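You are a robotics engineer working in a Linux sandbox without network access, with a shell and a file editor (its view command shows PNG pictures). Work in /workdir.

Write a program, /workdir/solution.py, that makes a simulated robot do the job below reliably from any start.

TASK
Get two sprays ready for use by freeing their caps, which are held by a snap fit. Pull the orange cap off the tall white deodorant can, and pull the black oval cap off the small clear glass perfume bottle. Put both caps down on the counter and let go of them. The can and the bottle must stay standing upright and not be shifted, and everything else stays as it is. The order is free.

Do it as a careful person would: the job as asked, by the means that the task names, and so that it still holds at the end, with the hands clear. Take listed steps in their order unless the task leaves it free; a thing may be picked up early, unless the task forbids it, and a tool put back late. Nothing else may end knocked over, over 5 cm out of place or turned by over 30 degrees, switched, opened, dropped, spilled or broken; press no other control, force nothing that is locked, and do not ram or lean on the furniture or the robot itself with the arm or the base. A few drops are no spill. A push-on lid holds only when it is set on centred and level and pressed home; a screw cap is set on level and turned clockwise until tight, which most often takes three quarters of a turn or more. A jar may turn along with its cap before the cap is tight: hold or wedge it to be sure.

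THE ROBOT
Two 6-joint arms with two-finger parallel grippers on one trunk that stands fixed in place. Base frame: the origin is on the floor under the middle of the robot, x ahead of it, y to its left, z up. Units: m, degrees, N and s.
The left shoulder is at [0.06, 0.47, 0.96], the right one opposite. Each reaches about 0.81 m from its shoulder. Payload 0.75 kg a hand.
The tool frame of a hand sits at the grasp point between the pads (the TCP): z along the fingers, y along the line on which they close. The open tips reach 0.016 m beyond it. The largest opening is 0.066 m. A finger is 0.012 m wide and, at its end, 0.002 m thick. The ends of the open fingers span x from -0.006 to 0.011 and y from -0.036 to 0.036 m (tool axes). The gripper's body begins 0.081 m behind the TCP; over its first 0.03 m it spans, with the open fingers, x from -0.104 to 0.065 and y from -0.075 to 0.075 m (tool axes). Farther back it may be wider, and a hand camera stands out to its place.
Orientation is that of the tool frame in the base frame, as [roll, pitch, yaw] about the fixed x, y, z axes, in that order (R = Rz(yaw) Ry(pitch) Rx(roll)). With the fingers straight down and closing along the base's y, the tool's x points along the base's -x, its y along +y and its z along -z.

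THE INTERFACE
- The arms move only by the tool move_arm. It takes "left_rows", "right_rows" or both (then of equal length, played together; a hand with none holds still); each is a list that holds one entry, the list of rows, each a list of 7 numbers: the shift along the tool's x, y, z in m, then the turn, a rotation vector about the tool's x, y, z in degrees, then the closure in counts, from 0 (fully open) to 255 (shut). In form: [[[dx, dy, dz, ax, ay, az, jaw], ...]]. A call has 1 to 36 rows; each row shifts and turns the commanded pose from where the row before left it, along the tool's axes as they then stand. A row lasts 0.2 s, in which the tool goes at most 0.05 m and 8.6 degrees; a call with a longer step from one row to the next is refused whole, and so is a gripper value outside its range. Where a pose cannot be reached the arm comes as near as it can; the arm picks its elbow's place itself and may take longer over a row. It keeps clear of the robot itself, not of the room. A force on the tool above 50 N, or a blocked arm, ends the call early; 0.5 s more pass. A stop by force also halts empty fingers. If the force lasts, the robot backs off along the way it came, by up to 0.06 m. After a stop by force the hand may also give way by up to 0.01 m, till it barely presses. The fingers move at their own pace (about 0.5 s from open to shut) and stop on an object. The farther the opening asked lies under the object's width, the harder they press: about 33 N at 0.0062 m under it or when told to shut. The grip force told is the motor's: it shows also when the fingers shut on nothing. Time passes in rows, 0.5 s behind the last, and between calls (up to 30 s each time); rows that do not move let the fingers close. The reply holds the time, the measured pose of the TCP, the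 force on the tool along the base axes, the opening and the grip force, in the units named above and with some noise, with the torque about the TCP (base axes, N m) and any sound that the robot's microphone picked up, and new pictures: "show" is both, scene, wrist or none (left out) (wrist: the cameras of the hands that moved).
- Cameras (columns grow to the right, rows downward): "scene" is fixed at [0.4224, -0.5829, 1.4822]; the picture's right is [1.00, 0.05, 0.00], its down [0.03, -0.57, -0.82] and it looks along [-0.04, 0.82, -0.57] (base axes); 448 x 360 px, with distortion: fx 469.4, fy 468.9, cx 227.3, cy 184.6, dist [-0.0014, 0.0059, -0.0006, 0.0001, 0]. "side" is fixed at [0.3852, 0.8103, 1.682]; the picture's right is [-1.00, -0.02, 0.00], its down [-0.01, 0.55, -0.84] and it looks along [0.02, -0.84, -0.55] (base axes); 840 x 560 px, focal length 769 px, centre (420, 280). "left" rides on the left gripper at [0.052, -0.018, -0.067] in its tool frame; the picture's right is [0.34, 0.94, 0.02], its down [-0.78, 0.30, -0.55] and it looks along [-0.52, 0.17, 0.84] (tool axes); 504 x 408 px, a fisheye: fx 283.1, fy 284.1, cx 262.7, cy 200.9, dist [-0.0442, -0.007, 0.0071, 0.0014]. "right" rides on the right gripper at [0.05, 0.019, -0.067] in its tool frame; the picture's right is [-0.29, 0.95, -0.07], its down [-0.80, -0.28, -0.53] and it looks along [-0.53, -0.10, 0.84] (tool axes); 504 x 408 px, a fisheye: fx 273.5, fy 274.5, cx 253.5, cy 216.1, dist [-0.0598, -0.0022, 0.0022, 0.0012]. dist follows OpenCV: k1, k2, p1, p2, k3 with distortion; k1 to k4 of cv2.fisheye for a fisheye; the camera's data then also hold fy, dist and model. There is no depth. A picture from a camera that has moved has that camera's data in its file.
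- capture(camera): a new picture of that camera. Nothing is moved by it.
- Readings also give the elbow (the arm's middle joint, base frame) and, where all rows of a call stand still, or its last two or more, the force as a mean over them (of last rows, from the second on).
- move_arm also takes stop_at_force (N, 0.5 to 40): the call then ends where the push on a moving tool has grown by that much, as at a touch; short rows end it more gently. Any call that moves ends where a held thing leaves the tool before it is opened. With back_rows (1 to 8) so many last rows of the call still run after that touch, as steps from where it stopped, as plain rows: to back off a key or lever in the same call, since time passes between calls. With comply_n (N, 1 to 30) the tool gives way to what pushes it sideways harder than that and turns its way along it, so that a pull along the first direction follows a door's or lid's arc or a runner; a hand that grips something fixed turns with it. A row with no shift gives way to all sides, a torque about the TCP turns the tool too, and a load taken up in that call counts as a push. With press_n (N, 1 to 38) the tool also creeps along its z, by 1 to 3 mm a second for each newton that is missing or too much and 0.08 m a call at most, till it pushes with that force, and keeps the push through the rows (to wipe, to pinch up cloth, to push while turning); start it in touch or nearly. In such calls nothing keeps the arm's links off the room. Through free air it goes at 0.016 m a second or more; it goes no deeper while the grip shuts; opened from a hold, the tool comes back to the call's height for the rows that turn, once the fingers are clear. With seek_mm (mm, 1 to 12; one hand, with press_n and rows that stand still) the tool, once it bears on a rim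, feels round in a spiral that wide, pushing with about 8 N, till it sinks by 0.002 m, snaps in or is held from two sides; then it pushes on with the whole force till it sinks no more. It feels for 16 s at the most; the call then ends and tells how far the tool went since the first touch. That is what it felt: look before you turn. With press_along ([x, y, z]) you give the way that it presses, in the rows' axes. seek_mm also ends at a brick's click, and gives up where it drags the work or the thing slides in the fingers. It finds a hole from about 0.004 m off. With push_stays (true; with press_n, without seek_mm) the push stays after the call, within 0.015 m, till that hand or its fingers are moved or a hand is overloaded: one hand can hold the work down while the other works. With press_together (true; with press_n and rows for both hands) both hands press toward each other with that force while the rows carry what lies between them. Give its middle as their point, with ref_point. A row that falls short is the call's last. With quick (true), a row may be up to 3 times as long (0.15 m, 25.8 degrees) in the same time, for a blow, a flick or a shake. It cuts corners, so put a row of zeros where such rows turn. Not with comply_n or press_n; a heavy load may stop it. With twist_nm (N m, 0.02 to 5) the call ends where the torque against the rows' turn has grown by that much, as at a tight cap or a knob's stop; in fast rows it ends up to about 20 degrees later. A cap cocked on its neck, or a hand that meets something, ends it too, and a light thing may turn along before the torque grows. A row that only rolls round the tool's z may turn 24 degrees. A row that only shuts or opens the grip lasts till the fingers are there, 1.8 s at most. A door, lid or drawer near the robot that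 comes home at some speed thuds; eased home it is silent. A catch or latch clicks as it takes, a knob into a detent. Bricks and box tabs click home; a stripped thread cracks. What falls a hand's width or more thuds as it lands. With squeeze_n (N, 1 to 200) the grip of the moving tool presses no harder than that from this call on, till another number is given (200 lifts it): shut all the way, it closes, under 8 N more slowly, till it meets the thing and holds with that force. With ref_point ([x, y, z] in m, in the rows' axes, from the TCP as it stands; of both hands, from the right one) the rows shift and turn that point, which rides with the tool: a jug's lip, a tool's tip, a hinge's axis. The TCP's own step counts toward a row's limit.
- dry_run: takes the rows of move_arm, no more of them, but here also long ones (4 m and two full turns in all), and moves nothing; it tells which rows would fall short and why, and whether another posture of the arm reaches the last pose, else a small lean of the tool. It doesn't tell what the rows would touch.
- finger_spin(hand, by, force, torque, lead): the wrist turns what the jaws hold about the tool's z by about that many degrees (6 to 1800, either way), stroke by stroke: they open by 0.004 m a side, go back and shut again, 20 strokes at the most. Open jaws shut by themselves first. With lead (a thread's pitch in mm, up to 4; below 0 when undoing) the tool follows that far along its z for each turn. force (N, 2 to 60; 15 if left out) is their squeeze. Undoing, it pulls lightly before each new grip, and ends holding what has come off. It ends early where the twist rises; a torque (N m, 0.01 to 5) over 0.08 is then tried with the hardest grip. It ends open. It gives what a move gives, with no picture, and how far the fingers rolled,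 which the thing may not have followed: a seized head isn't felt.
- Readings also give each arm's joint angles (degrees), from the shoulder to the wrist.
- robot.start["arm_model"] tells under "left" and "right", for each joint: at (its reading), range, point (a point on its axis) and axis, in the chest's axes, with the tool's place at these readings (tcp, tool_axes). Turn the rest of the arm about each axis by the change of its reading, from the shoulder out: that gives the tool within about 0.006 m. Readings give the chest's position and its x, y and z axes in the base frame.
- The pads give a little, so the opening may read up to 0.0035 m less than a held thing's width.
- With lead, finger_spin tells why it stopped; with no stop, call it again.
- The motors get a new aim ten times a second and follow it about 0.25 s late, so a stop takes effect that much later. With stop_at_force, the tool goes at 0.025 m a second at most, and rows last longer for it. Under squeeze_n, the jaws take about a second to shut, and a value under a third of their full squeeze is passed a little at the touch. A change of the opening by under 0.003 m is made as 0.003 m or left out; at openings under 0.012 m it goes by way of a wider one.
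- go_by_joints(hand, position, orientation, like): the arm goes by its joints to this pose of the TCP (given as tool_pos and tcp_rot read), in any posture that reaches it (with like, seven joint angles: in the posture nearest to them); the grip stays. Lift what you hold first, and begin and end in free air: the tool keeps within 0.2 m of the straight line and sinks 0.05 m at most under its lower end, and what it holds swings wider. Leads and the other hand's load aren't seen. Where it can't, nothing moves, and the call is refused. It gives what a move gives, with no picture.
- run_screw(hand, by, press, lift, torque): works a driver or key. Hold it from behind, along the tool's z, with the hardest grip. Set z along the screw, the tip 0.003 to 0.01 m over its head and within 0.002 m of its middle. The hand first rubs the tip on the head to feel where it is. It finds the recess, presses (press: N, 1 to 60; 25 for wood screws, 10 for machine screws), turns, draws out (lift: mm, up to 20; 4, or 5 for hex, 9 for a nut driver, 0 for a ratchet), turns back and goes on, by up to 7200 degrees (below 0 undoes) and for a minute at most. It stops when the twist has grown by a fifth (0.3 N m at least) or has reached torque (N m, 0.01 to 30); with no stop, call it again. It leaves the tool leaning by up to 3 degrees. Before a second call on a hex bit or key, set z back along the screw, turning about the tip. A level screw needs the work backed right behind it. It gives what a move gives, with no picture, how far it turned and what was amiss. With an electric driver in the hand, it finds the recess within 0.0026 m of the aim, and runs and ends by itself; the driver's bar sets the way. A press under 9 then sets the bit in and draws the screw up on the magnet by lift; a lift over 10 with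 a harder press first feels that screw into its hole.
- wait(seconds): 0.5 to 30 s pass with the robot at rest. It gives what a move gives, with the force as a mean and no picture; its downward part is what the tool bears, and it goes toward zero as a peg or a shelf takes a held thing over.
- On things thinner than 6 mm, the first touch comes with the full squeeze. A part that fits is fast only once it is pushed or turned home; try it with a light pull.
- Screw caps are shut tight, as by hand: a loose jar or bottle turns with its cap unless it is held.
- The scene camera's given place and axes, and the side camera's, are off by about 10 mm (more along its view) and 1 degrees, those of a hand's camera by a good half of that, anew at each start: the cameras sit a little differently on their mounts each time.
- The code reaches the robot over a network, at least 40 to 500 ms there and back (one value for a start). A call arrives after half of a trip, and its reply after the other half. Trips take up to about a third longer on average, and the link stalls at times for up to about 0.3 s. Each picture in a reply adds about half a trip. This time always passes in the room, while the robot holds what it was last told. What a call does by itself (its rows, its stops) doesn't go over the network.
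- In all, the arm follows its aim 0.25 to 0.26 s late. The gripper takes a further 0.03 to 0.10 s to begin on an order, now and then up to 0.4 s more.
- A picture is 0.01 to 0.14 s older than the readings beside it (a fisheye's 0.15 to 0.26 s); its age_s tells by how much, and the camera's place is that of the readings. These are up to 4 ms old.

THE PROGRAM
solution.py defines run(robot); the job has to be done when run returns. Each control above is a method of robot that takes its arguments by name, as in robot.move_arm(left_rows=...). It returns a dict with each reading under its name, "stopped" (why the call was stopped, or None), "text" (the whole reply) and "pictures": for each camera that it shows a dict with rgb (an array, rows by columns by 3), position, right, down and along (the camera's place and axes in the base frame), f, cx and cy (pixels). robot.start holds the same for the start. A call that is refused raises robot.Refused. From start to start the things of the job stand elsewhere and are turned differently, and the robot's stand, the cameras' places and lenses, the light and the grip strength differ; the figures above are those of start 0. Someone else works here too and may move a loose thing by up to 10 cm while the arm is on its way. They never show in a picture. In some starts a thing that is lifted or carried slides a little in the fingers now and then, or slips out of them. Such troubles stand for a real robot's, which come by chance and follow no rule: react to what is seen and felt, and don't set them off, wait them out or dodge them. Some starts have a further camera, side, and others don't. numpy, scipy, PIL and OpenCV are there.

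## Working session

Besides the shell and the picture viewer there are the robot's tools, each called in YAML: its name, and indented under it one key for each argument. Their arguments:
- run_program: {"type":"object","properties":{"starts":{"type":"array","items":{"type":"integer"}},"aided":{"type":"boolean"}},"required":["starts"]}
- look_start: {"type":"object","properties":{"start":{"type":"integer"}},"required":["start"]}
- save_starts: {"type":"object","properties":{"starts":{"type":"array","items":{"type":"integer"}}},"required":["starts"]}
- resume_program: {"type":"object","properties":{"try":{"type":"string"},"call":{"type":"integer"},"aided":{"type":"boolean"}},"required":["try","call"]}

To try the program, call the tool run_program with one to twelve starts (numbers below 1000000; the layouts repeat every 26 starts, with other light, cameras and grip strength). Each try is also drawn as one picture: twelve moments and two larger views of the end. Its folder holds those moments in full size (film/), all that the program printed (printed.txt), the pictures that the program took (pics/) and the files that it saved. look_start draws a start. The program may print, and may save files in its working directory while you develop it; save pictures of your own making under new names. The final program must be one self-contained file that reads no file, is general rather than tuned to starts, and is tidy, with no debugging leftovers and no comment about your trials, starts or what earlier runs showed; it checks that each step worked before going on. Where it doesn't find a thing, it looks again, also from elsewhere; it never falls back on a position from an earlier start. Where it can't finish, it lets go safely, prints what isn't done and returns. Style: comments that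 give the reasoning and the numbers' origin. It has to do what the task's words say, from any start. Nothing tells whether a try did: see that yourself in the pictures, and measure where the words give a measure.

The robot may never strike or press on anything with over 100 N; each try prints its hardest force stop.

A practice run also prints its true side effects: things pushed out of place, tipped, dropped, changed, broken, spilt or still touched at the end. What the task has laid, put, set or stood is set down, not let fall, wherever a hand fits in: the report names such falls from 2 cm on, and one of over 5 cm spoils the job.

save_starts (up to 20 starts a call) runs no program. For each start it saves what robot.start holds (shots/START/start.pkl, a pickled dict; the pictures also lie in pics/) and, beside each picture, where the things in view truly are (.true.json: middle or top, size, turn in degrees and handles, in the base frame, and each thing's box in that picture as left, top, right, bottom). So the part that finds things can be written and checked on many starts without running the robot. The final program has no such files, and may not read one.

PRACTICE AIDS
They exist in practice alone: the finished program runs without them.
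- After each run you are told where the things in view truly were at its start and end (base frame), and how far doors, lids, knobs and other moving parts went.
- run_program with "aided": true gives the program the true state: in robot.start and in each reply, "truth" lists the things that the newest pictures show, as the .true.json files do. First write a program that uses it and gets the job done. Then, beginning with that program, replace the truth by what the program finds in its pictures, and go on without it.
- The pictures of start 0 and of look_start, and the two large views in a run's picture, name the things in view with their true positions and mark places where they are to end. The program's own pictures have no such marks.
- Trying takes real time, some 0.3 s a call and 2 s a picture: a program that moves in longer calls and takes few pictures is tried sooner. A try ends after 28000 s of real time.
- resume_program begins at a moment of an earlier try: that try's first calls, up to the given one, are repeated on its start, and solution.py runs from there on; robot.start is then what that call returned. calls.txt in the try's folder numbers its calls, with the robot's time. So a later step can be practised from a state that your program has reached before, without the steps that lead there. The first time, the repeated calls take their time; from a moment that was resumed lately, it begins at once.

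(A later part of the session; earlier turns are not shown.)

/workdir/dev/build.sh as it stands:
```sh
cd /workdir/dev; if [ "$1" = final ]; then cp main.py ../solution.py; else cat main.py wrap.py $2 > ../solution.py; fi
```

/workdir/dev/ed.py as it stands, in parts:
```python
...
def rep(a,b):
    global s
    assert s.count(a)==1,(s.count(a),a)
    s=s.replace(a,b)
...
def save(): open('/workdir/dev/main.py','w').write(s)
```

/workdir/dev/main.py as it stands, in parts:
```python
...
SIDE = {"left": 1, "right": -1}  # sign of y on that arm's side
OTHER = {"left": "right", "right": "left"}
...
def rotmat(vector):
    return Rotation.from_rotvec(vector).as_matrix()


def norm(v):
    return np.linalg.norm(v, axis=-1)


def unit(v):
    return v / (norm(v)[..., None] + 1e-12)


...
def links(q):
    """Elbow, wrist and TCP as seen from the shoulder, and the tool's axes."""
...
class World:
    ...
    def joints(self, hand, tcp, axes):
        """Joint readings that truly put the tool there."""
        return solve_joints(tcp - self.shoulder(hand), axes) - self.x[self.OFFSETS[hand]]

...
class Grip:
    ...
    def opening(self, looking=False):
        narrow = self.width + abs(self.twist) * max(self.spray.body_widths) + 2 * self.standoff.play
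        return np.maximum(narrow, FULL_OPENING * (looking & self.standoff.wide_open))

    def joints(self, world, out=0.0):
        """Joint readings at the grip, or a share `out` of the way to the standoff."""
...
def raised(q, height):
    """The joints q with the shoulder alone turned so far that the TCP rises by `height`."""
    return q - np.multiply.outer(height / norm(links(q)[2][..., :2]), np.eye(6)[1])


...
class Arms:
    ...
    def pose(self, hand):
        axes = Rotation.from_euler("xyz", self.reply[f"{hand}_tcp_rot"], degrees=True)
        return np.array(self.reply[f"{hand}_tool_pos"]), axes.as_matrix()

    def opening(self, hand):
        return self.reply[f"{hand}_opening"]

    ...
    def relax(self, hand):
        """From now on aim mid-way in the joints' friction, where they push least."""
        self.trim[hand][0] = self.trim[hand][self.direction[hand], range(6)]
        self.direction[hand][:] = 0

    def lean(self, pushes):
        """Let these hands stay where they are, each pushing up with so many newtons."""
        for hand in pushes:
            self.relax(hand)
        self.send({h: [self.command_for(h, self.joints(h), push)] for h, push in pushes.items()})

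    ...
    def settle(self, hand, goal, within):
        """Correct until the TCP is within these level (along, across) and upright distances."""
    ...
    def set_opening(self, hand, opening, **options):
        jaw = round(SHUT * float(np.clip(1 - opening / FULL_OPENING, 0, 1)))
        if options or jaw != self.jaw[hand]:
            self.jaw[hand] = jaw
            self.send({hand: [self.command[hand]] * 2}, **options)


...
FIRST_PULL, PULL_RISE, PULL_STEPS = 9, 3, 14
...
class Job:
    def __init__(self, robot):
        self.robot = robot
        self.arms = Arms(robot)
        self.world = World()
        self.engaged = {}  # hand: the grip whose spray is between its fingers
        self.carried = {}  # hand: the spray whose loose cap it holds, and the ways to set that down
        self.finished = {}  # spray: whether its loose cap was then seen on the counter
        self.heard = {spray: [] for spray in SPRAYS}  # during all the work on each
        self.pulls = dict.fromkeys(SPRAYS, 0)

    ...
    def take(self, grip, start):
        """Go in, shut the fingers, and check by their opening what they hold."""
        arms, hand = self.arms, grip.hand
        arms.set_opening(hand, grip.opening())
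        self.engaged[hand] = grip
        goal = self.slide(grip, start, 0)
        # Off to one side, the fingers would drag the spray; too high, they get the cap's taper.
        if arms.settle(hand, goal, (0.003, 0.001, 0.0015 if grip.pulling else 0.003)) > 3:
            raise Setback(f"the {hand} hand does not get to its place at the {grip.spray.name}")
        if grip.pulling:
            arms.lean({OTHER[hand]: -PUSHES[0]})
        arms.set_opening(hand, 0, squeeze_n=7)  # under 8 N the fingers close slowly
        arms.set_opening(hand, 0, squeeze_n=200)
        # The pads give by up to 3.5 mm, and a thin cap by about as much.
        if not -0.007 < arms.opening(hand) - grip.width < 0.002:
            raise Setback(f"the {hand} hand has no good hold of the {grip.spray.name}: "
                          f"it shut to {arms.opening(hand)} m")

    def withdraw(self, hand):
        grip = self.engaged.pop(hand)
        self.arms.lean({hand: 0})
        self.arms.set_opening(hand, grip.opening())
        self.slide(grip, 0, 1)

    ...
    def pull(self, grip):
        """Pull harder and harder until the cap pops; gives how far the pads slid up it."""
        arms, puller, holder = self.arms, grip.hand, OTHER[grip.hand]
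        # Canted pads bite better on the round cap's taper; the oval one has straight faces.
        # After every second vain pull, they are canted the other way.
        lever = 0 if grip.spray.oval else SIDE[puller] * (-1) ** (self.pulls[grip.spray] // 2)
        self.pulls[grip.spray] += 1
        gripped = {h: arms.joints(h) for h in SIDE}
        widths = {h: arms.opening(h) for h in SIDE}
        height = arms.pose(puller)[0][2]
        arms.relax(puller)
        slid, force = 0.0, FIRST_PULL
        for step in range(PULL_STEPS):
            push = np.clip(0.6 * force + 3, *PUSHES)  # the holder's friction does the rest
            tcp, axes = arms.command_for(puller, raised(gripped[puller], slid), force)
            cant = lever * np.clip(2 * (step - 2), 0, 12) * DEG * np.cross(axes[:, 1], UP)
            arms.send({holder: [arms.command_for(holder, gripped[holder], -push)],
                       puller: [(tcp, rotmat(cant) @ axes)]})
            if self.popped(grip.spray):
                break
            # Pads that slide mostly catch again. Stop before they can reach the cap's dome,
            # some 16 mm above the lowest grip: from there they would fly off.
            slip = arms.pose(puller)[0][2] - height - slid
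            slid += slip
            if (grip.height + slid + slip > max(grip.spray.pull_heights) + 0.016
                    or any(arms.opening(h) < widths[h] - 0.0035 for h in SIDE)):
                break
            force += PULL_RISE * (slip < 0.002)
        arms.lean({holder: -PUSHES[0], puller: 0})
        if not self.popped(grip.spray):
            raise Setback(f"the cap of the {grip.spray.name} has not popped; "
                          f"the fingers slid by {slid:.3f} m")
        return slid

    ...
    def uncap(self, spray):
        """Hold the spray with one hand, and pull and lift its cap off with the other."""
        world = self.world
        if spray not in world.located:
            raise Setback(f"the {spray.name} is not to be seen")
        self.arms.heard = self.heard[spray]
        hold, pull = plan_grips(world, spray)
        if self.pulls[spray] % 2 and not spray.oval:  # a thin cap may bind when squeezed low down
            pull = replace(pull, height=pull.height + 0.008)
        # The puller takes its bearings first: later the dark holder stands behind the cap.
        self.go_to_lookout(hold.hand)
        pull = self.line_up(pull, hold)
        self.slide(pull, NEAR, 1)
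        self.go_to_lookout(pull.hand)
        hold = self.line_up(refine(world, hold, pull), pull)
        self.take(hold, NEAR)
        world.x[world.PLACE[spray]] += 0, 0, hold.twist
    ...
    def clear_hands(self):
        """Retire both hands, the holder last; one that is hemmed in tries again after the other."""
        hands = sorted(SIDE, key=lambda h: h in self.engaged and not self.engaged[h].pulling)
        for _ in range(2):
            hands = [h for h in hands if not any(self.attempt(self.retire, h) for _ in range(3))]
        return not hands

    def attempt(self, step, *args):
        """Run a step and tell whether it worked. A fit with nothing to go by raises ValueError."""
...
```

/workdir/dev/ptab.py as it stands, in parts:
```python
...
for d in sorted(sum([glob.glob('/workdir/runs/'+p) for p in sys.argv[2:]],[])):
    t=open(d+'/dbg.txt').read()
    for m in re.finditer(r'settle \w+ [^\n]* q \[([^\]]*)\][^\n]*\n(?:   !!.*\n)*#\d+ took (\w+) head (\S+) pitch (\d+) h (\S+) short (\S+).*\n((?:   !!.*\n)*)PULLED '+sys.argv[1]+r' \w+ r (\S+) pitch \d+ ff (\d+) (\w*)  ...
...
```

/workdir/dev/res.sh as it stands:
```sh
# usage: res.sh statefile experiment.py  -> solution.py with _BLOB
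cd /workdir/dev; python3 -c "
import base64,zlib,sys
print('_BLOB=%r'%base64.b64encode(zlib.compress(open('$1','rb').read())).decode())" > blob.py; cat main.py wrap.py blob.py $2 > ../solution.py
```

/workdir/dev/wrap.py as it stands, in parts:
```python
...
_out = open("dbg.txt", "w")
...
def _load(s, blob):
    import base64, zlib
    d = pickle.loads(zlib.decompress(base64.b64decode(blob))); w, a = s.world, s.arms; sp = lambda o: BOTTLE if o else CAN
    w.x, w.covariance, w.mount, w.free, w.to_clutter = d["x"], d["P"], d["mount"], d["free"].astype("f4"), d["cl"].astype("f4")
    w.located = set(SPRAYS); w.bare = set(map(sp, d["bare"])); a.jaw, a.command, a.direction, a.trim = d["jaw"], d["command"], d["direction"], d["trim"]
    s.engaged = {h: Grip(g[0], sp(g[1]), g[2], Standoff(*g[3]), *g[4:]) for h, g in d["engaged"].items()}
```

```bash
cd /workdir; grep -H "PULLED" runs/04[5-8]*/dbg.txt | sed 's/runs\///; s/\/dbg.txt//' | cut -c1-170
```

```text
045_start2091:PULLED perf left r 0.72 pitch 40 ff 9 pop grip 32.1 open 0.0174 0.0176 holder drift [ 0.7 -0.6 -0.2]
045_start2091:PULLED deod right r 0.69 pitch 48 ff 9 pop grip 31.6 open 0.0359 0.0359 holder drift [-2.2  1.7 -0.1]
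045_start2092:PULLED perf left r 0.69 pitch 48 ff 9 pop grip 30.9 open 0.0167 0.0167 holder drift [ 0.7 -0.8 -0.1]
045_start2093:PULLED deod left r 0.60 pitch 64 ff 27 pop grip 26.8 open 0.0367 0.0361 holder drift [ 1.2 -0.6 -0.1]
045_start2093:PULLED perf left r 0.76 pitch 16 ff 24 pop grip 27.5 open 0.0159 0.0161 holder drift [ 0.  -1.9  0.2]
045_start2094:PULLED perf left r 0.77 pitch 16 ff 9 pop grip 28.4 open 0.0165 0.0165 holder drift [ 0.  -0.2  0. ]
045_start2094:PULLED deod left r 0.59 pitch 60 ff 12 pop grip 32.8 open 0.0376 0.0376 holder drift [0. 0. 0.]
045_start2095:PULLED perf left r 0.68 pitch 40 ff 18 pop grip 24.3 open 0.0287 0.0287 holder drift [ 0.1 -1.4  0.3]
045_start2095:PULLED deod right r 0.60 pitch 68 ff 15 pop grip 23.6 open 0.0353 0.0353 holder drift [-0.2  0.   0. ]
045_start2096:PULLED perf left r 0.80 pitch 8 ff 12 pop grip 27.4 open 0.0214 0.0169 holder drift [ 0.  -0.5 -0.2]
045_start2096:PULLED deod right r 0.67 pitch 48 ff 12  grip 26.7 open 0.0362 0.036 holder drift [0. 0. 0.]
045_start2096:PULLED deod right r 0.67 pitch 48 ff 9  grip 26.5 open 0.0355 0.0355 holder drift [-0.2 -0.1 -0.1]
045_start2097:PULLED perf left r 0.79 pitch 8 ff 9 pop grip 28.4 open 0.0182 0.0182 holder drift [ 0.2 -0.4 -0.2]
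045_start2097:PULLED deod left r 0.55 pitch 60 ff 12 pop grip 30.5 open 0.0372 0.0372 holder drift [0.2 0.  0. ]
045_start2098:PULLED perf left r 0.70 pitch 28 ff 9  grip 18.1 open 0.0 0.0 holder drift [ 2.6 -2.8  0.1]
045_start2098:PULLED deod right r 0.64 pitch 48 ff 15 pop grip 21.8 open 0.0359 0.0357 holder drift [ 1.4  1.  -0.5]
046_start2096:PULLED perf left r 0.79 pitch 12 ff 9 pop grip 27.2 open 0.0155 0.0155 holder drift [ 0.2 -0.4  0. ]
046_start2096:PULLED deod right r 0.67 pitch 48 ff 9 pop grip 26.9 open 0.0367 0.0367 holder drift [0.1 0.  0. ]
046_start2098:PULLED perf right r 0.59 pitch 52 ff 15 pop grip 20.7 open 0.0182 0.0182 holder drift [0.8 1.  0. ]
046_start2098:PULLED deod right r 0.64 pitch 60 ff 12 pop grip 21.9 open 0.0363 0.0361 holder drift [ 0.3  0.3 -0.1]
046_start2099:PULLED perf left r 0.79 pitch 16 ff 12 pop grip 31.4 open 0.0171 0.0168 holder drift [ 0.  -0.1 -0.1]
046_start2099:PULLED deod right r 0.67 pitch 52 ff 24 pop grip 29.5 open 0.0357 0.0312 holder drift [ 0.2  0.2 -0.4]
046_start2100:PULLED perf left r 0.76 pitch 4 ff 9 pop grip 31.0 open 0.0258 0.0258 holder drift [ 0.5 -1.1 -0.2]
046_start2100:PULLED deod right r 0.55 pitch 60 ff 12 pop grip 31.4 open 0.0361 0.0361 holder drift [-0.1  0.2  0. ]
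046_start2101:PULLED perf left r 0.74 pitch 36 ff 18 pop grip 32.7 open 0.017 0.0168 holder drift [ 0.3 -0.4 -0.1]
046_start2101:PULLED deod left r 0.55 pitch 72 ff 24 pop grip 31.1 open 0.0357 0.0355 holder drift [ 0.9 -0.5  0.3]
046_start2102:PULLED perf left r 0.74 pitch 40 ff 9 pop grip 23.8 open 0.0189 0.0189 holder drift [ 0.7 -0.8  0. ]
046_start2102:PULLED deod right r 0.60 pitch 64 ff 9 pop grip 23.9 open 0.0372 0.0372 holder drift [ 0.4  0.5 -0.2]
046_start2103:PULLED perf right r 0.56 pitch 60 ff 27 pop grip 33.0 open 0.0173 0.0173 holder drift [0.1 2.1 0. ]
046_start2103:PULLED deod left r 0.58 pitch 44 ff 30 pop grip 31.1 open 0.0376 0.0376 holder drift [ 2.7 -2.2 -0.8]
046_start2104:PULLED perf right r 0.55 pitch 60 ff 9 pop grip 33.1 open 0.0174 0.0174 holder drift [1.1 0.9 0. ]
046_start2104:PULLED deod left r 0.59 pitch 64 ff 15 pop grip 31.7 open 0.0344 0.0344 holder drift [0.8 1.2 0. ]
046_start2105:PULLED perf left r 0.69 pitch 28 ff 18 pop grip 32.8 open 0.0259 0.0259 holder drift [ 1.  -1.6 -0.1]
046_start2105:PULLED deod right r 0.68 pitch 48 ff 21 pop grip 27.7 open 0.0364 0.0356 holder drift [ 0.5 -0.6 -0.5]
046_start2119:PULLED perf left r 0.75 pitch 16 ff 12 pop grip 21.8 open 0.016 0.016 holder drift [-0.4 -0.2 -0.3]
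046_start2119:PULLED deod left r 0.60 pitch 64 ff 30 pop grip 21.4 open 0.0372 0.035 holder drift [ 1.2  0.  -0.8]
047_start2106:PULLED deod right r 0.68 pitch 52 ff 39 pop grip 20.2 open 0.0358 0.0338 holder drift [0.3 2.7 0.1]
047_start2106:PULLED perf left r 0.74 pitch 20 ff 18 pop grip 23.1 open 0.0242 0.0241 holder drift [ 0.3 -0.8 -0.1]
047_start2110:PULLED perf left r 0.72 pitch 44 ff 9 pop grip 18.5 open 0.0185 0.0185 holder drift [ 0.  -0.2 -0.1]
047_start2110:PULLED deod left r 0.51 pitch 68 ff 18  grip 17.7 open 0.036 0.035 holder drift [ 1.4 -1.2 -3.7]
047_start2110:PULLED deod left r 0.51 pitch 68 ff 24 pop grip 20.7 open 0.037 0.035 holder drift [ 0.4 -0.7 -2.7]
047_start2111:PULLED perf left r 0.77 pitch 16 ff 9 pop grip 21.3 open 0.0143 0.0143 holder drift [ 0.1 -0.4 -0.1]
047_start2111:PULLED deod left r 0.53 pitch 64 ff 27  grip 15.4 open 0.0364 0.0 holder drift [ 0.5 -0.4 -0.4]
047_start2111:PULLED deod left r 0.53 pitch 64 ff 27 pop grip 20.1 open 0.0372 0.0347 holder drift [-0.2 -0.7  0. ]
047_start2112:PULLED perf left r 0.70 pitch 20 ff 9 pop grip 20.5 open 0.0164 0.0164 holder drift [ 0.8 -0.4  0. ]
047_start2112:PULLED deod right r 0.65 pitch 52 ff 9 pop grip 21.9 open 0.0343 0.0343 holder drift [-0.4  0.  -0.1]
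047_start2115:PULLED perf left r 0.66 pitch 60 ff 12 pop grip 31.0 open 0.0167 0.0167 holder drift [ 0.1 -0.2  0. ]
047_start2115:PULLED deod left r 0.44 pitch 72 ff 21  grip 25.1 open 0.036 0.0344 holder drift [ 0.2 -1.2 -0.1]
047_start2115:PULLED deod left r 0.44 pitch 72 ff 27 pop grip 28.4 open 0.0375 0.0353 holder drift [-0.4 -1.  -0.2]
047_start2127:PULLED perf left r 0.74 pitch 36 ff 21 pop grip 25.4 open 0.0172 0.0172 holder drift [ 0.8 -1.2 -0.1]
047_start2127:PULLED deod left r 0.55 pitch 52 ff 21 pop grip 25.1 open 0.034 0.034 holder drift [ 2.5 -2.   0.2]
048_start2082:PULLED perf left r 0.73 pitch 24 ff 12 pop grip 29.2 open 0.0168 0.0168 holder drift [ 0.1 -0.3  0. ]
048_start2082:PULLED deod right r 0.58 pitch 60 ff 27 pop grip 24.7 open 0.0355 0.0343 holder drift [ 0.4  1.1 -1.9]
048_start2099:PULLED perf left r 0.79 pitch 16 ff 15 pop grip 30.9 open 0.0171 0.0168 holder drift [-0.2  0.  -0.1]
048_start2099:PULLED deod right r 0.67 pitch 40 ff 24 pop grip 30.4 open 0.036 0.0339 holder drift [ 0.2  0.  -0.4]
048_start2106:PULLED perf left r 0.74 pitch 20 ff 18 pop grip 22.2 open 0.0238 0.0238 holder drift [ 0.2 -0.7 -0.1]
048_start2106:PULLED deod right r 0.67 pitch 40 ff 27 pop grip 22.6 open 0.037 0.0348 holder drift [ 1.2  0.4 -0.4]
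048_start2107:PULLED perf left r 0.79 pitch 20 ff 9 pop grip 24.5 open 0.0175 0.0175 holder drift [ 0.3 -0.7 -0.2]
048_start2107:PULLED deod left r 0.55 pitch 68 ff 12 pop grip 23.2 open 0.0371 0.0371 holder drift [ 0.2 -0.1  0. ]
048_start2108:PULLED perf left r 0.74 pitch 24 ff 12 pop grip 19.5 open 0.0163 0.0163 holder drift [ 0.1 -0.2 -0.1]
048_start2108:PULLED deod right r 0.58 pitch 60 ff 12 pop grip 20.1 open 0.0363 0.0363 holder drift [ 0.2 -0.1 -0.1]
048_start2109:PULLED perf left r 0.76 pitch 16 ff 21 pop grip 32.8 open 0.0168 0.0168 holder drift [ 1.1 -2.4 -0.3]
048_start2109:PULLED deod left r 0.64 pitch 44 ff 39  grip 27.0 open 0.0365 0.0307 holder drift [  8.3 -10.2   0.4]
048_start2109:PULLED deod left r 0.64 pitch 44 ff 30  grip 27.7 open 0.0355 0.034 holder drift [ 2.  -3.   0.9]
048_start2109:PULLED deod left r 0.65 pitch 44 ff 27 pop grip 29.3 open 0.0359 0.0355 holder drift [ 0.3 -1.9 -0.4]
048_start2113:PULLED perf left r 0.73 pitch 24 ff 39 pop grip 27.5 open 0.0168 0.0163 holder drift [-0.2 -3.7 -0.8]
048_start2113:PULLED deod left r 0.53 pitch 64 ff 21 pop grip 32.4 open 0.0377 0.0377 holder drift [-0.5  0.5 -0.2]
048_start2114:PULLED perf left r 0.77 pitch 24 ff 9 pop grip 32.5 open 0.024 0.024 holder drift [ 0.1 -0.5  0.2]
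048_start2114:PULLED deod left r 0.59 pitch 52 ff 12 pop grip 30.9 open 0.037 0.037 holder drift [-0.8  0.4 -0.3]
048_start2116:PULLED perf right r 0.51 pitch 60 ff 9 pop grip 24.0 open 0.0172 0.0172 holder drift [0.6 1.  0. ]
048_start2116:PULLED deod right r 0.63 pitch 48 ff 24 pop grip 20.1 open 0.0355 0.0342 holder drift [ 1.2  1.4 -0.2]
048_start2117:PULLED perf left r 0.72 pitch 40 ff 21 pop grip 31.5 open 0.0172 0.0172 holder drift [ 1.6 -1.5  0. ]
048_start2117:PULLED deod right r 0.69 pitch 40 ff 27 pop grip 27.5 open 0.0359 0.0355 holder drift [-0.1  0.8 -0.2]
048_start2122:PULLED perf left r 0.79 pitch 12 ff 9 pop grip 22.4 open 0.0163 0.0163 holder drift [ 0.  -0.3 -0.2]
048_start2122:PULLED deod left r 0.50 pitch 72 ff 18 pop grip 22.6 open 0.0371 0.0371 holder drift [-0.1  0.2  0. ]
048_start2145:PULLED perf left r 0.76 pitch 16 ff 9 pop grip 30.2 open 0.0162 0.0162 holder drift [ 0.3 -0.5 -0.1]
048_start2145:PULLED deod left r 0.60 pitch 60 ff 15 pop grip 31.6 open 0.0367 0.0367 holder drift [0.  0.2 0.1]
```

```bash
cd /workdir; ls runs/048_start2109 | head -30; cat dev/x_w.py | head -30; cat dev/ed.py; cp dev/main.py dev/main_v6.py
```

```text
calls.txt
dbg.txt
film
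film.png
log.pkl
pics
printed.txt
solution.py
state105.pkl
state114.pkl
state12.pkl
state146.pkl
state164.pkl
state170.pkl
state197.pkl
state215.pkl
state222.pkl
state249.pkl
state36.pkl
state49.pkl
state86.pkl
def _x(self):
    _load(self, _BLOB); w, a = self.world, self.arms
    holder, puller = "left", "right"
    g = {h: a.joints(h) for h in SIDE}; p0 = {h: a.pose(h) for h in SIDE}
    a.direction = {holder: np.zeros(6, int), puller: np.array([0, -1, 0, 0, 0, 0])}
    def say(t):
        r = a.reply; print(t, r.get("heard"), *[f"{h[0]} {(a.pose(h)[0]-p0[h][0])*1e3} {rotvec(p0[h][1].T@a.pose(h)[1])/DEG} F{np.array(r[h+'_force']).round()} {r[h+'_opening']}" for h in SIDE])
    def go(f, roll=0):
        a.send({holder: [a.command_for(holder, g[holder], -f - 2)], puller: [a.command_for(puller, g[puller] + np.eye(6)[5] * roll * DEG, f)]}); say((f, roll))
    a.send({holder: [a.command_for(holder, g[holder], -20)]}); go(26)
Job.run = _x
s=open('/workdir/dev/main.py').read()
def rep(a,b):
    global s
    assert s.count(a)==1,(s.count(a),a)
    s=s.replace(a,b)
def span(a,z,b):
    global s
    assert s.count(a)==1,(s.count(a),a)
    i=s.index(a); j=s.index(z,i); s=s[:i]+b+s[j:]
def save(): open('/workdir/dev/main.py','w').write(s)
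```

```bash
cd /workdir/dev; python3 - <<'E'
from ed import *
rep("""        height = arms.pose(puller)[0][2]
        arms.relax(puller)
        slid, force = 0.0, FIRST_PULL
""","""        height, held_at = arms.pose(puller)[0][2], arms.pose(holder)[0]
        arms.relax(puller)
        slid, force, steer = 0.0, FIRST_PULL, np.zeros(3)
""")
rep("puller: [(tcp, rotmat(cant) @ axes)]})","puller: [(tcp + steer, rotmat(cant) @ axes)]})")
rep("""            force += PULL_RISE * (slip < 0.002)
""","""            force += PULL_RISE * (slip < 0.002)
            # Where the holder yields by more than its pads give, the pull drags the spray aside.
            drag = (arms.pose(holder)[0] - held_at) * [1, 1, 0]
            steer -= unit(drag) * np.clip(norm(drag) - 0.002, 0, 0.003)
""")
save()
E
cat > x_d.py <<'E'
def _x(self):
    _load(self, _BLOB); w, a = self.world, self.arms
    g = [g for g in self.engaged.values() if g.pulling][0]
    a.heard = self.heard[g.spray]
    self.attempt(self.pull, g)
    _out.flush(); print(open("dbg.txt").read()[:2500])
Job.run = _x
E
sh res.sh /workdir/runs/048_start2109/state114.pkl x_d.py
```

```text
(no output)
```

resume_program:
  try: "048_start2109"
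  call: 114

```text
start 2109: the program ran to its end; ended at 262 s after 15 calls; force stops 7, the hardest at 50 N; side effects: deodorant is still touched; deodorant/cap is still touched; picture: runs/049_start2109/film.png
truly, at the start (base frame, m): deodorant can middle [0.588, 0.136, 0.956], turned -55.0 degrees; small perfume bottle middle [0.526, -0.128, 0.893], turned -87.0 degrees; black perfume cap middle [0.526, -0.128, 0.94], turned -87.0 degrees; deodorant cap middle [0.588, 0.136, 1.059], turned -55.0 degrees
truly, at the end (base frame, m): deodorant can middle [0.591, 0.132, 0.957], turned -56.0 degrees; small perfume bottle middle [0.529, -0.131, 0.893], turned -87.0 degrees; deodorant cap middle [0.589, 0.131, 1.059], turned -61.0 degrees; nail brush middle [0.638, 0.23, 0.879], turned -83.0 degrees; hairbrush middle [0.701, 0.009, 0.882], turned -91.0 degrees; black perfume cap middle [0.489, -0.037, 0.871], turned -157.0 degrees; top vanity drawer middle [0.662, 0.291, 0.746], slid to 0.0 (shut 0.0, open 0.575); comb middle [0.809, -0.042, 0.864], turned -72.0 degrees; hair dryer middle [0.845, 0.198, 0.891], turned -152.0 degrees; dryer switch middle [0.871, 0.25, 0.905], slid to -0.0 (shut 0.0, open 0.016); toothbrush button middle [0.943, -0.041, 0.972], slid to -0.0 (shut 0.0, open 0.002); electric toothbrush middle [0.958, -0.041, 0.956], turned -90.0 degrees; hair dryer cord middle [0.831, 0.439, 0.876]; green brush head middle [0.956, -0.041, 1.061], turned -90.0 degrees; second vanity drawer middle [0.662, 0.291, 0.61], slid to 0.0 (shut 0.0, open 0.575); yellow sponge middle [0.686, -0.269, 0.875]
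truly, parts that move: top vanity drawer slides from 0 (shut) to 575 (open) mm: 0 at the start, 0 to 0 on the way, 0 at the end; left vanity cupboard door turns from 0 (shut) to 108 (open) degrees: 0 at the start, 0 to 0 on the way, 0 at the end; dryer switch slides from 0 (shut) to 16 (open) mm: -0 at the start, -0 to -0 on the way, -0 at the end; second vanity drawer slides from 0 (shut) to 575 (open) mm: 0 at the start, 0 to 0 on the way, 0 at the end; toothbrush button slides from 0 (shut) to 2 (open) mm: -0 at the start, -0 to -0 on the way, -0 at the end
  !! 8 stops so far: 1, the hardest at 50 N | stopped in row 3 (left hand): the force on the tool passed its limit at 50 N (the readings are from after the stop); the commanded pose is now the measured one
   !! 9 stops so far: 2, the hardest at 50 N | stopped in row 4 (left hand): the force on the tool passed its limit at 50 N (the readings are from after the stop); the commanded pose is now the measured one
   !! 10 stops so far: 3, the hardest at 50 N | stopped in row 4 (left hand): the force on the tool passed its limit at 50 N (the readings are from after the stop); the commanded pose is now the measured one
   !! 11 stops so far: 4, the hardest at 50 N | stopped in row 4 (left hand): the force on the tool passed its limit at 50 N (the readings are from after the stop); the commanded pose is now the measured one
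   !! 12 stops so far: 5, the hardest at 50 N | stopped in row 4 (left hand): the force on the tool passed its limit at 50 N (the readings are from after the stop); the commanded pose is now the measured one
   !! 13 stops so far: 6, the hardest at 50 N | stopped in row 5 (left hand): the force on the tool passed its limit at 50 N (the readings are from after the stop); the commanded pose is now the measured one
   !! 14 stops so far: 7, the hardest at 50 N | stopped in row 5 (left hand): the force on the tool passed its limit at 50 N (the readings are from after the stop); the commanded pose is now the measured one
   !! 15 stops so far: 7, the hardest at 50 N
PULLED deod left r 0.63 pitch 44 ff 48  grip 31.4 open 0.0365 0.0344 holder drift [-0.8 -1.6  0.1]
    pull 1 l [ 0.1 -0.2 -0.3] F[ -8.   4. -14.] 0.0365 r [0.  0.  0.1] F[1. 1. 8.] 0.0445
    pull 2 l [ 0.1 -0.5 -0.1] F[ -1.   0. -13.] 0.0365 r [ 0.5 -0.4  0.3] F[1. 1. 5.] 0.0445
    pull 3 l [-0.1 -0.1 -0.1] F[-10.   6. -21.] 0.0365 r [-0.3  0.1  0. ] F[ 1. -1. 10.] 0.0445
    pull 4 l [ 0.2 -0.7  0.8] F[ -8.   6. -23.] 0.0365 r [-0.4 -0.5  0.1] F[-1. -6. 13.] 0.0445
    pull 5 l [-0.2 -1.9  1.5] F[ -6.   5. -24.] 0.0365 r [-0.1 -1.1  0.3] F[-0. -7. 16.] 0.0445
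    pull 6 l [ 1.  -4.2  5.8] F[ 10.  -9. -15.] 0.0353 r [ 2.2 -3.8 -0.1] F[ 1.  3. 10.] 0.0445
    pull 7 l [ 1.  -4.3  6.2] F[ 26. -19. -10.] 0.0353 r [ 2.4 -4.1 -0.2] F[ 0.  2. 12.] 0.0445
    pull 8 l [ 2.4 -5.7  7.5] F[ 1. -1.  4.] 0.0353 r [ 5.  -5.8  0.3] F[ 3. 15. -8.] 0.0445
    pull 9 l [ 1.7 -4.3  8.3] F[ 3. -3.  4.] 0.0351 r [ 4.5 -4.7  0. ] F[  2.  12. -10.] 0.0445
    pull 10 l [-1.  -2.8  8.1] F[-2.  0.  0.] 0.0
```

```bash
cd /workdir/dev; cp main_v6.py main.py; python3 - <<'E'
from ed import *
rep("""        self.carried = {}  # hand: the spray whose""","""        self.shut_at = {}  # hand: its joints when it took a firm hold
        self.carried = {}  # hand: the spray whose""")
rep("""                          f"it shut to {arms.opening(hand)} m")
""","""                          f"it shut to {arms.opening(hand)} m")
        if not grip.pulling:
            self.held_at[hand] = arms.joints(hand)
""")
rep("self.shut_at = {}  # hand: its joints when it took a firm hold","self.held_at = {}  # holding hand: its joints when it took hold")
rep("""        grip = self.engaged.pop(hand)
        self.arms.lean({hand: 0})
        self.arms.set_opening(hand, grip.opening())
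""","""        \"\"\"Let go and back out. A holder that gave way to the pull first returns to its place.\"\"\"
        arms, grip = self.arms, self.engaged.pop(hand)
        arms.lean({hand: 0})
        if hand in self.held_at:
            q = self.held_at.pop(hand)
            risen = (links(arms.joints(hand))[2] - links(q)[2])[2]
            arms.settle(hand, raised(q, risen), (0.004, 0.004, 0.004))  # about the pads' give
        arms.set_opening(hand, grip.opening())
""")
rep("""        # After every second vain pull, they are canted the other way.
        lever = 0 if grip.spray.oval else SIDE[puller] * (-1) ** (self.pulls[grip.spray] // 2)
""","""        # After three vain pulls, they are canted the other way.
        lever = 0 if grip.spray.oval else SIDE[puller] * (-1) ** (self.pulls[grip.spray] // 3)
""")
rep("""        if self.pulls[spray] % 2 and not spray.oval:  # a thin cap may bind when squeezed low down
""","""        if self.pulls[spray] == 2 and not spray.oval:  # a thin cap may bind when squeezed low down
""")
save()
E
cat > x_d.py <<'E'
def _x(self):
    _load(self, _BLOB); w, a = self.world, self.arms
    g = [g for g in self.engaged.values() if g.pulling][0]
    a.heard = self.heard[g.spray]; a.adrift = set()
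    self.held_at[OTHER[g.hand]] = a.joints(OTHER[g.hand])
    self.attempt(self.pull, g)
    self.clear_hands()
    _out.flush(); print("\n".join(l[:130] for l in open("dbg.txt").read().split("\n") if "!!" not in l)[-2400:])
Job.run = _x
E
sh res.sh /workdir/runs/048_start2109/state114.pkl x_d.py
```

```text
(no output)
```

resume_program:
  try: "048_start2109"
  call: 114

```text
start 2109: the program ran to its end; ended at 292 s after 24 calls; force stops 0; side effects: none; picture: runs/050_start2109/film.png
truly, at the start (base frame, m): deodorant can middle [0.588, 0.136, 0.956], turned -55.0 degrees; small perfume bottle middle [0.526, -0.128, 0.893], turned -87.0 degrees; black perfume cap middle [0.526, -0.128, 0.94], turned -87.0 degrees; deodorant cap middle [0.588, 0.136, 1.059], turned -55.0 degrees
truly, at the end (base frame, m): deodorant can middle [0.587, 0.133, 0.957], turned -56.0 degrees; small perfume bottle middle [0.529, -0.131, 0.893], turned -87.0 degrees; deodorant cap middle [0.587, 0.133, 1.059], turned -57.0 degrees; small perfume button middle [0.529, -0.131, 0.931], slid to -0.0 (shut 0.0, open 0.003); black perfume cap middle [0.489, -0.037, 0.871], turned -157.0 degrees
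truly, parts that move: small perfume button slides from 0 (shut) to 3 (open) mm: -0 at the start, -0 to -0 on the way, -0 at the end; dryer switch slides from 0 (shut) to 16 (open) mm: -0 at the start, -0 to -0 on the way, -0 at the end; toothbrush button slides from 0 (shut) to 2 (open) mm: -0 at the start, -0 to -0 on the way, -0 at the end
Setback: the cap of the deodorant can has not popped; the fingers slid by 0.015 m.
PULLED deod left r 0.64 pitch 44 ff 42  grip 32.4 open 0.0365 0.0302 holder drift [  8.3 -12.    0.4]
    pull 1 l [ 0.1 -0.2 -0.3] F[ -8.   4. -14.] 0.0365 r [0.  0.  0.1] F[1. 1. 8.] 0.0445
    pull 2 l [ 0.1 -0.5 -0.1] F[ -1.   0. -13.] 0.0365 r [ 0.5 -0.4  0.3] F[1. 1. 5.] 0.0445
    pull 3 l [-0.1 -0.1 -0.1] F[-10.   6. -21.] 0.0365 r [-0.3  0.1  0. ] F[ 1. -1. 10.] 0.0445
    pull 4 l [ 0.2 -0.7  0.8] F[ -8.   6. -23.] 0.0365 r [-0.4 -0.5  0.1] F[-1. -6. 13.] 0.0445
    pull 5 l [-0.2 -1.9  1.5] F[ -6.   5. -24.] 0.0365 r [-0.1 -1.1  0.3] F[-0. -7. 16.] 0.0445
    pull 6 l [ 1.  -4.2  5.8] F[ 10.  -9. -15.] 0.0353 r [ 2.2 -3.8 -0.1] F[ 1.  3. 10.] 0.0445
    pull 7 l [ 1.1 -4.3  6.4] F[  5.  -4. -22.] 0.0353 r [ 2.4 -4.1 -0.2] F[ 0.  1. 12.] 0.0445
    pull 8 l [ 2.1 -5.6  8.6] F[ 15. -11. -17.] 0.0344 r [ 3.8 -5.3  0.3] F[2. 9. 8.] 0.0445
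    pull 9 l [ 2.1 -5.9  9.9] F[ 12.  -9. -21.] 0.0342 r [ 4.1 -5.6  0.4] F[4. 8. 8.] 0.0445
    pull 10 l [ 1.8 -5.8 10.1] F[  8.  -7. -26.] 0.034 r [ 4.6 -6.   0.4] F[4. 8. 8.] 0.0445
    pull 11 l [ 2.  -7.1 10.9] F[ 18. -16. -20.] 0.0336 r [ 5.3 -7.3  0.6] F[ 1.  6. 10.] 0.0445
    pull 12 l [ 3.  -7.8 14.7] F[ 27. -21. -14.] 0.0307 r [ 7.8 -9.5  0.5] F[ 3.  6. 11.] 0.0447
    pull 13 l [ 1.2 -9.5 15.8] F[ 0. -1. -0.] 0.0302 r [  8.3 -12.    0.4] F[2. 9. 0.] 0.0447
#15 opening left 0.051 0.0504
#20 settle right 0.92 [-3.1 -2.4  1.1] [ 0.2 -0.1 -0.4] q [  46.8   66.7   30.8  139.5   11.8 -135.1] [-5.9, -20.3, 10.5]
#21 opening right 0.06 0.0596
```

```bash
cd /workdir/dev; awk 'length>100' main.py; sh build.sh dev; python3 -c "import ast;ast.parse(open('/workdir/solution.py').read())"; diff main_v6.py main.py
```

```text
1079a1080
>         self.held_at = {}  # holding hand: its joints when it took hold
1231a1233,1234
>         if not grip.pulling:
>             self.held_at[hand] = arms.joints(hand)
1234,1236c1237,1244
<         grip = self.engaged.pop(hand)
<         self.arms.lean({hand: 0})
<         self.arms.set_opening(hand, grip.opening())
---
>         """Let go and back out. A holder that gave way to the pull first returns to its place."""
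>         arms, grip = self.arms, self.engaged.pop(hand)
>         arms.lean({hand: 0})
>         if hand in self.held_at:
>             q = self.held_at.pop(hand)
>             risen = (links(arms.joints(hand))[2] - links(q)[2])[2]
>             arms.settle(hand, raised(q, risen), (0.004, 0.004, 0.004))  # about the pads' give
>         arms.set_opening(hand, grip.opening())
1250,1251c1258,1259
<         # After every second vain pull, they are canted the other way.
<         lever = 0 if grip.spray.oval else SIDE[puller] * (-1) ** (self.pulls[grip.spray] // 2)
---
>         # After three vain pulls, they are canted the other way.
>         lever = 0 if grip.spray.oval else SIDE[puller] * (-1) ** (self.pulls[grip.spray] // 3)
1317c1325
<         if self.pulls[spray] % 2 and not spray.oval:  # a thin cap may bind when squeezed low down
---
>         if self.pulls[spray] == 2 and not spray.oval:  # a thin cap may bind when squeezed low down
```

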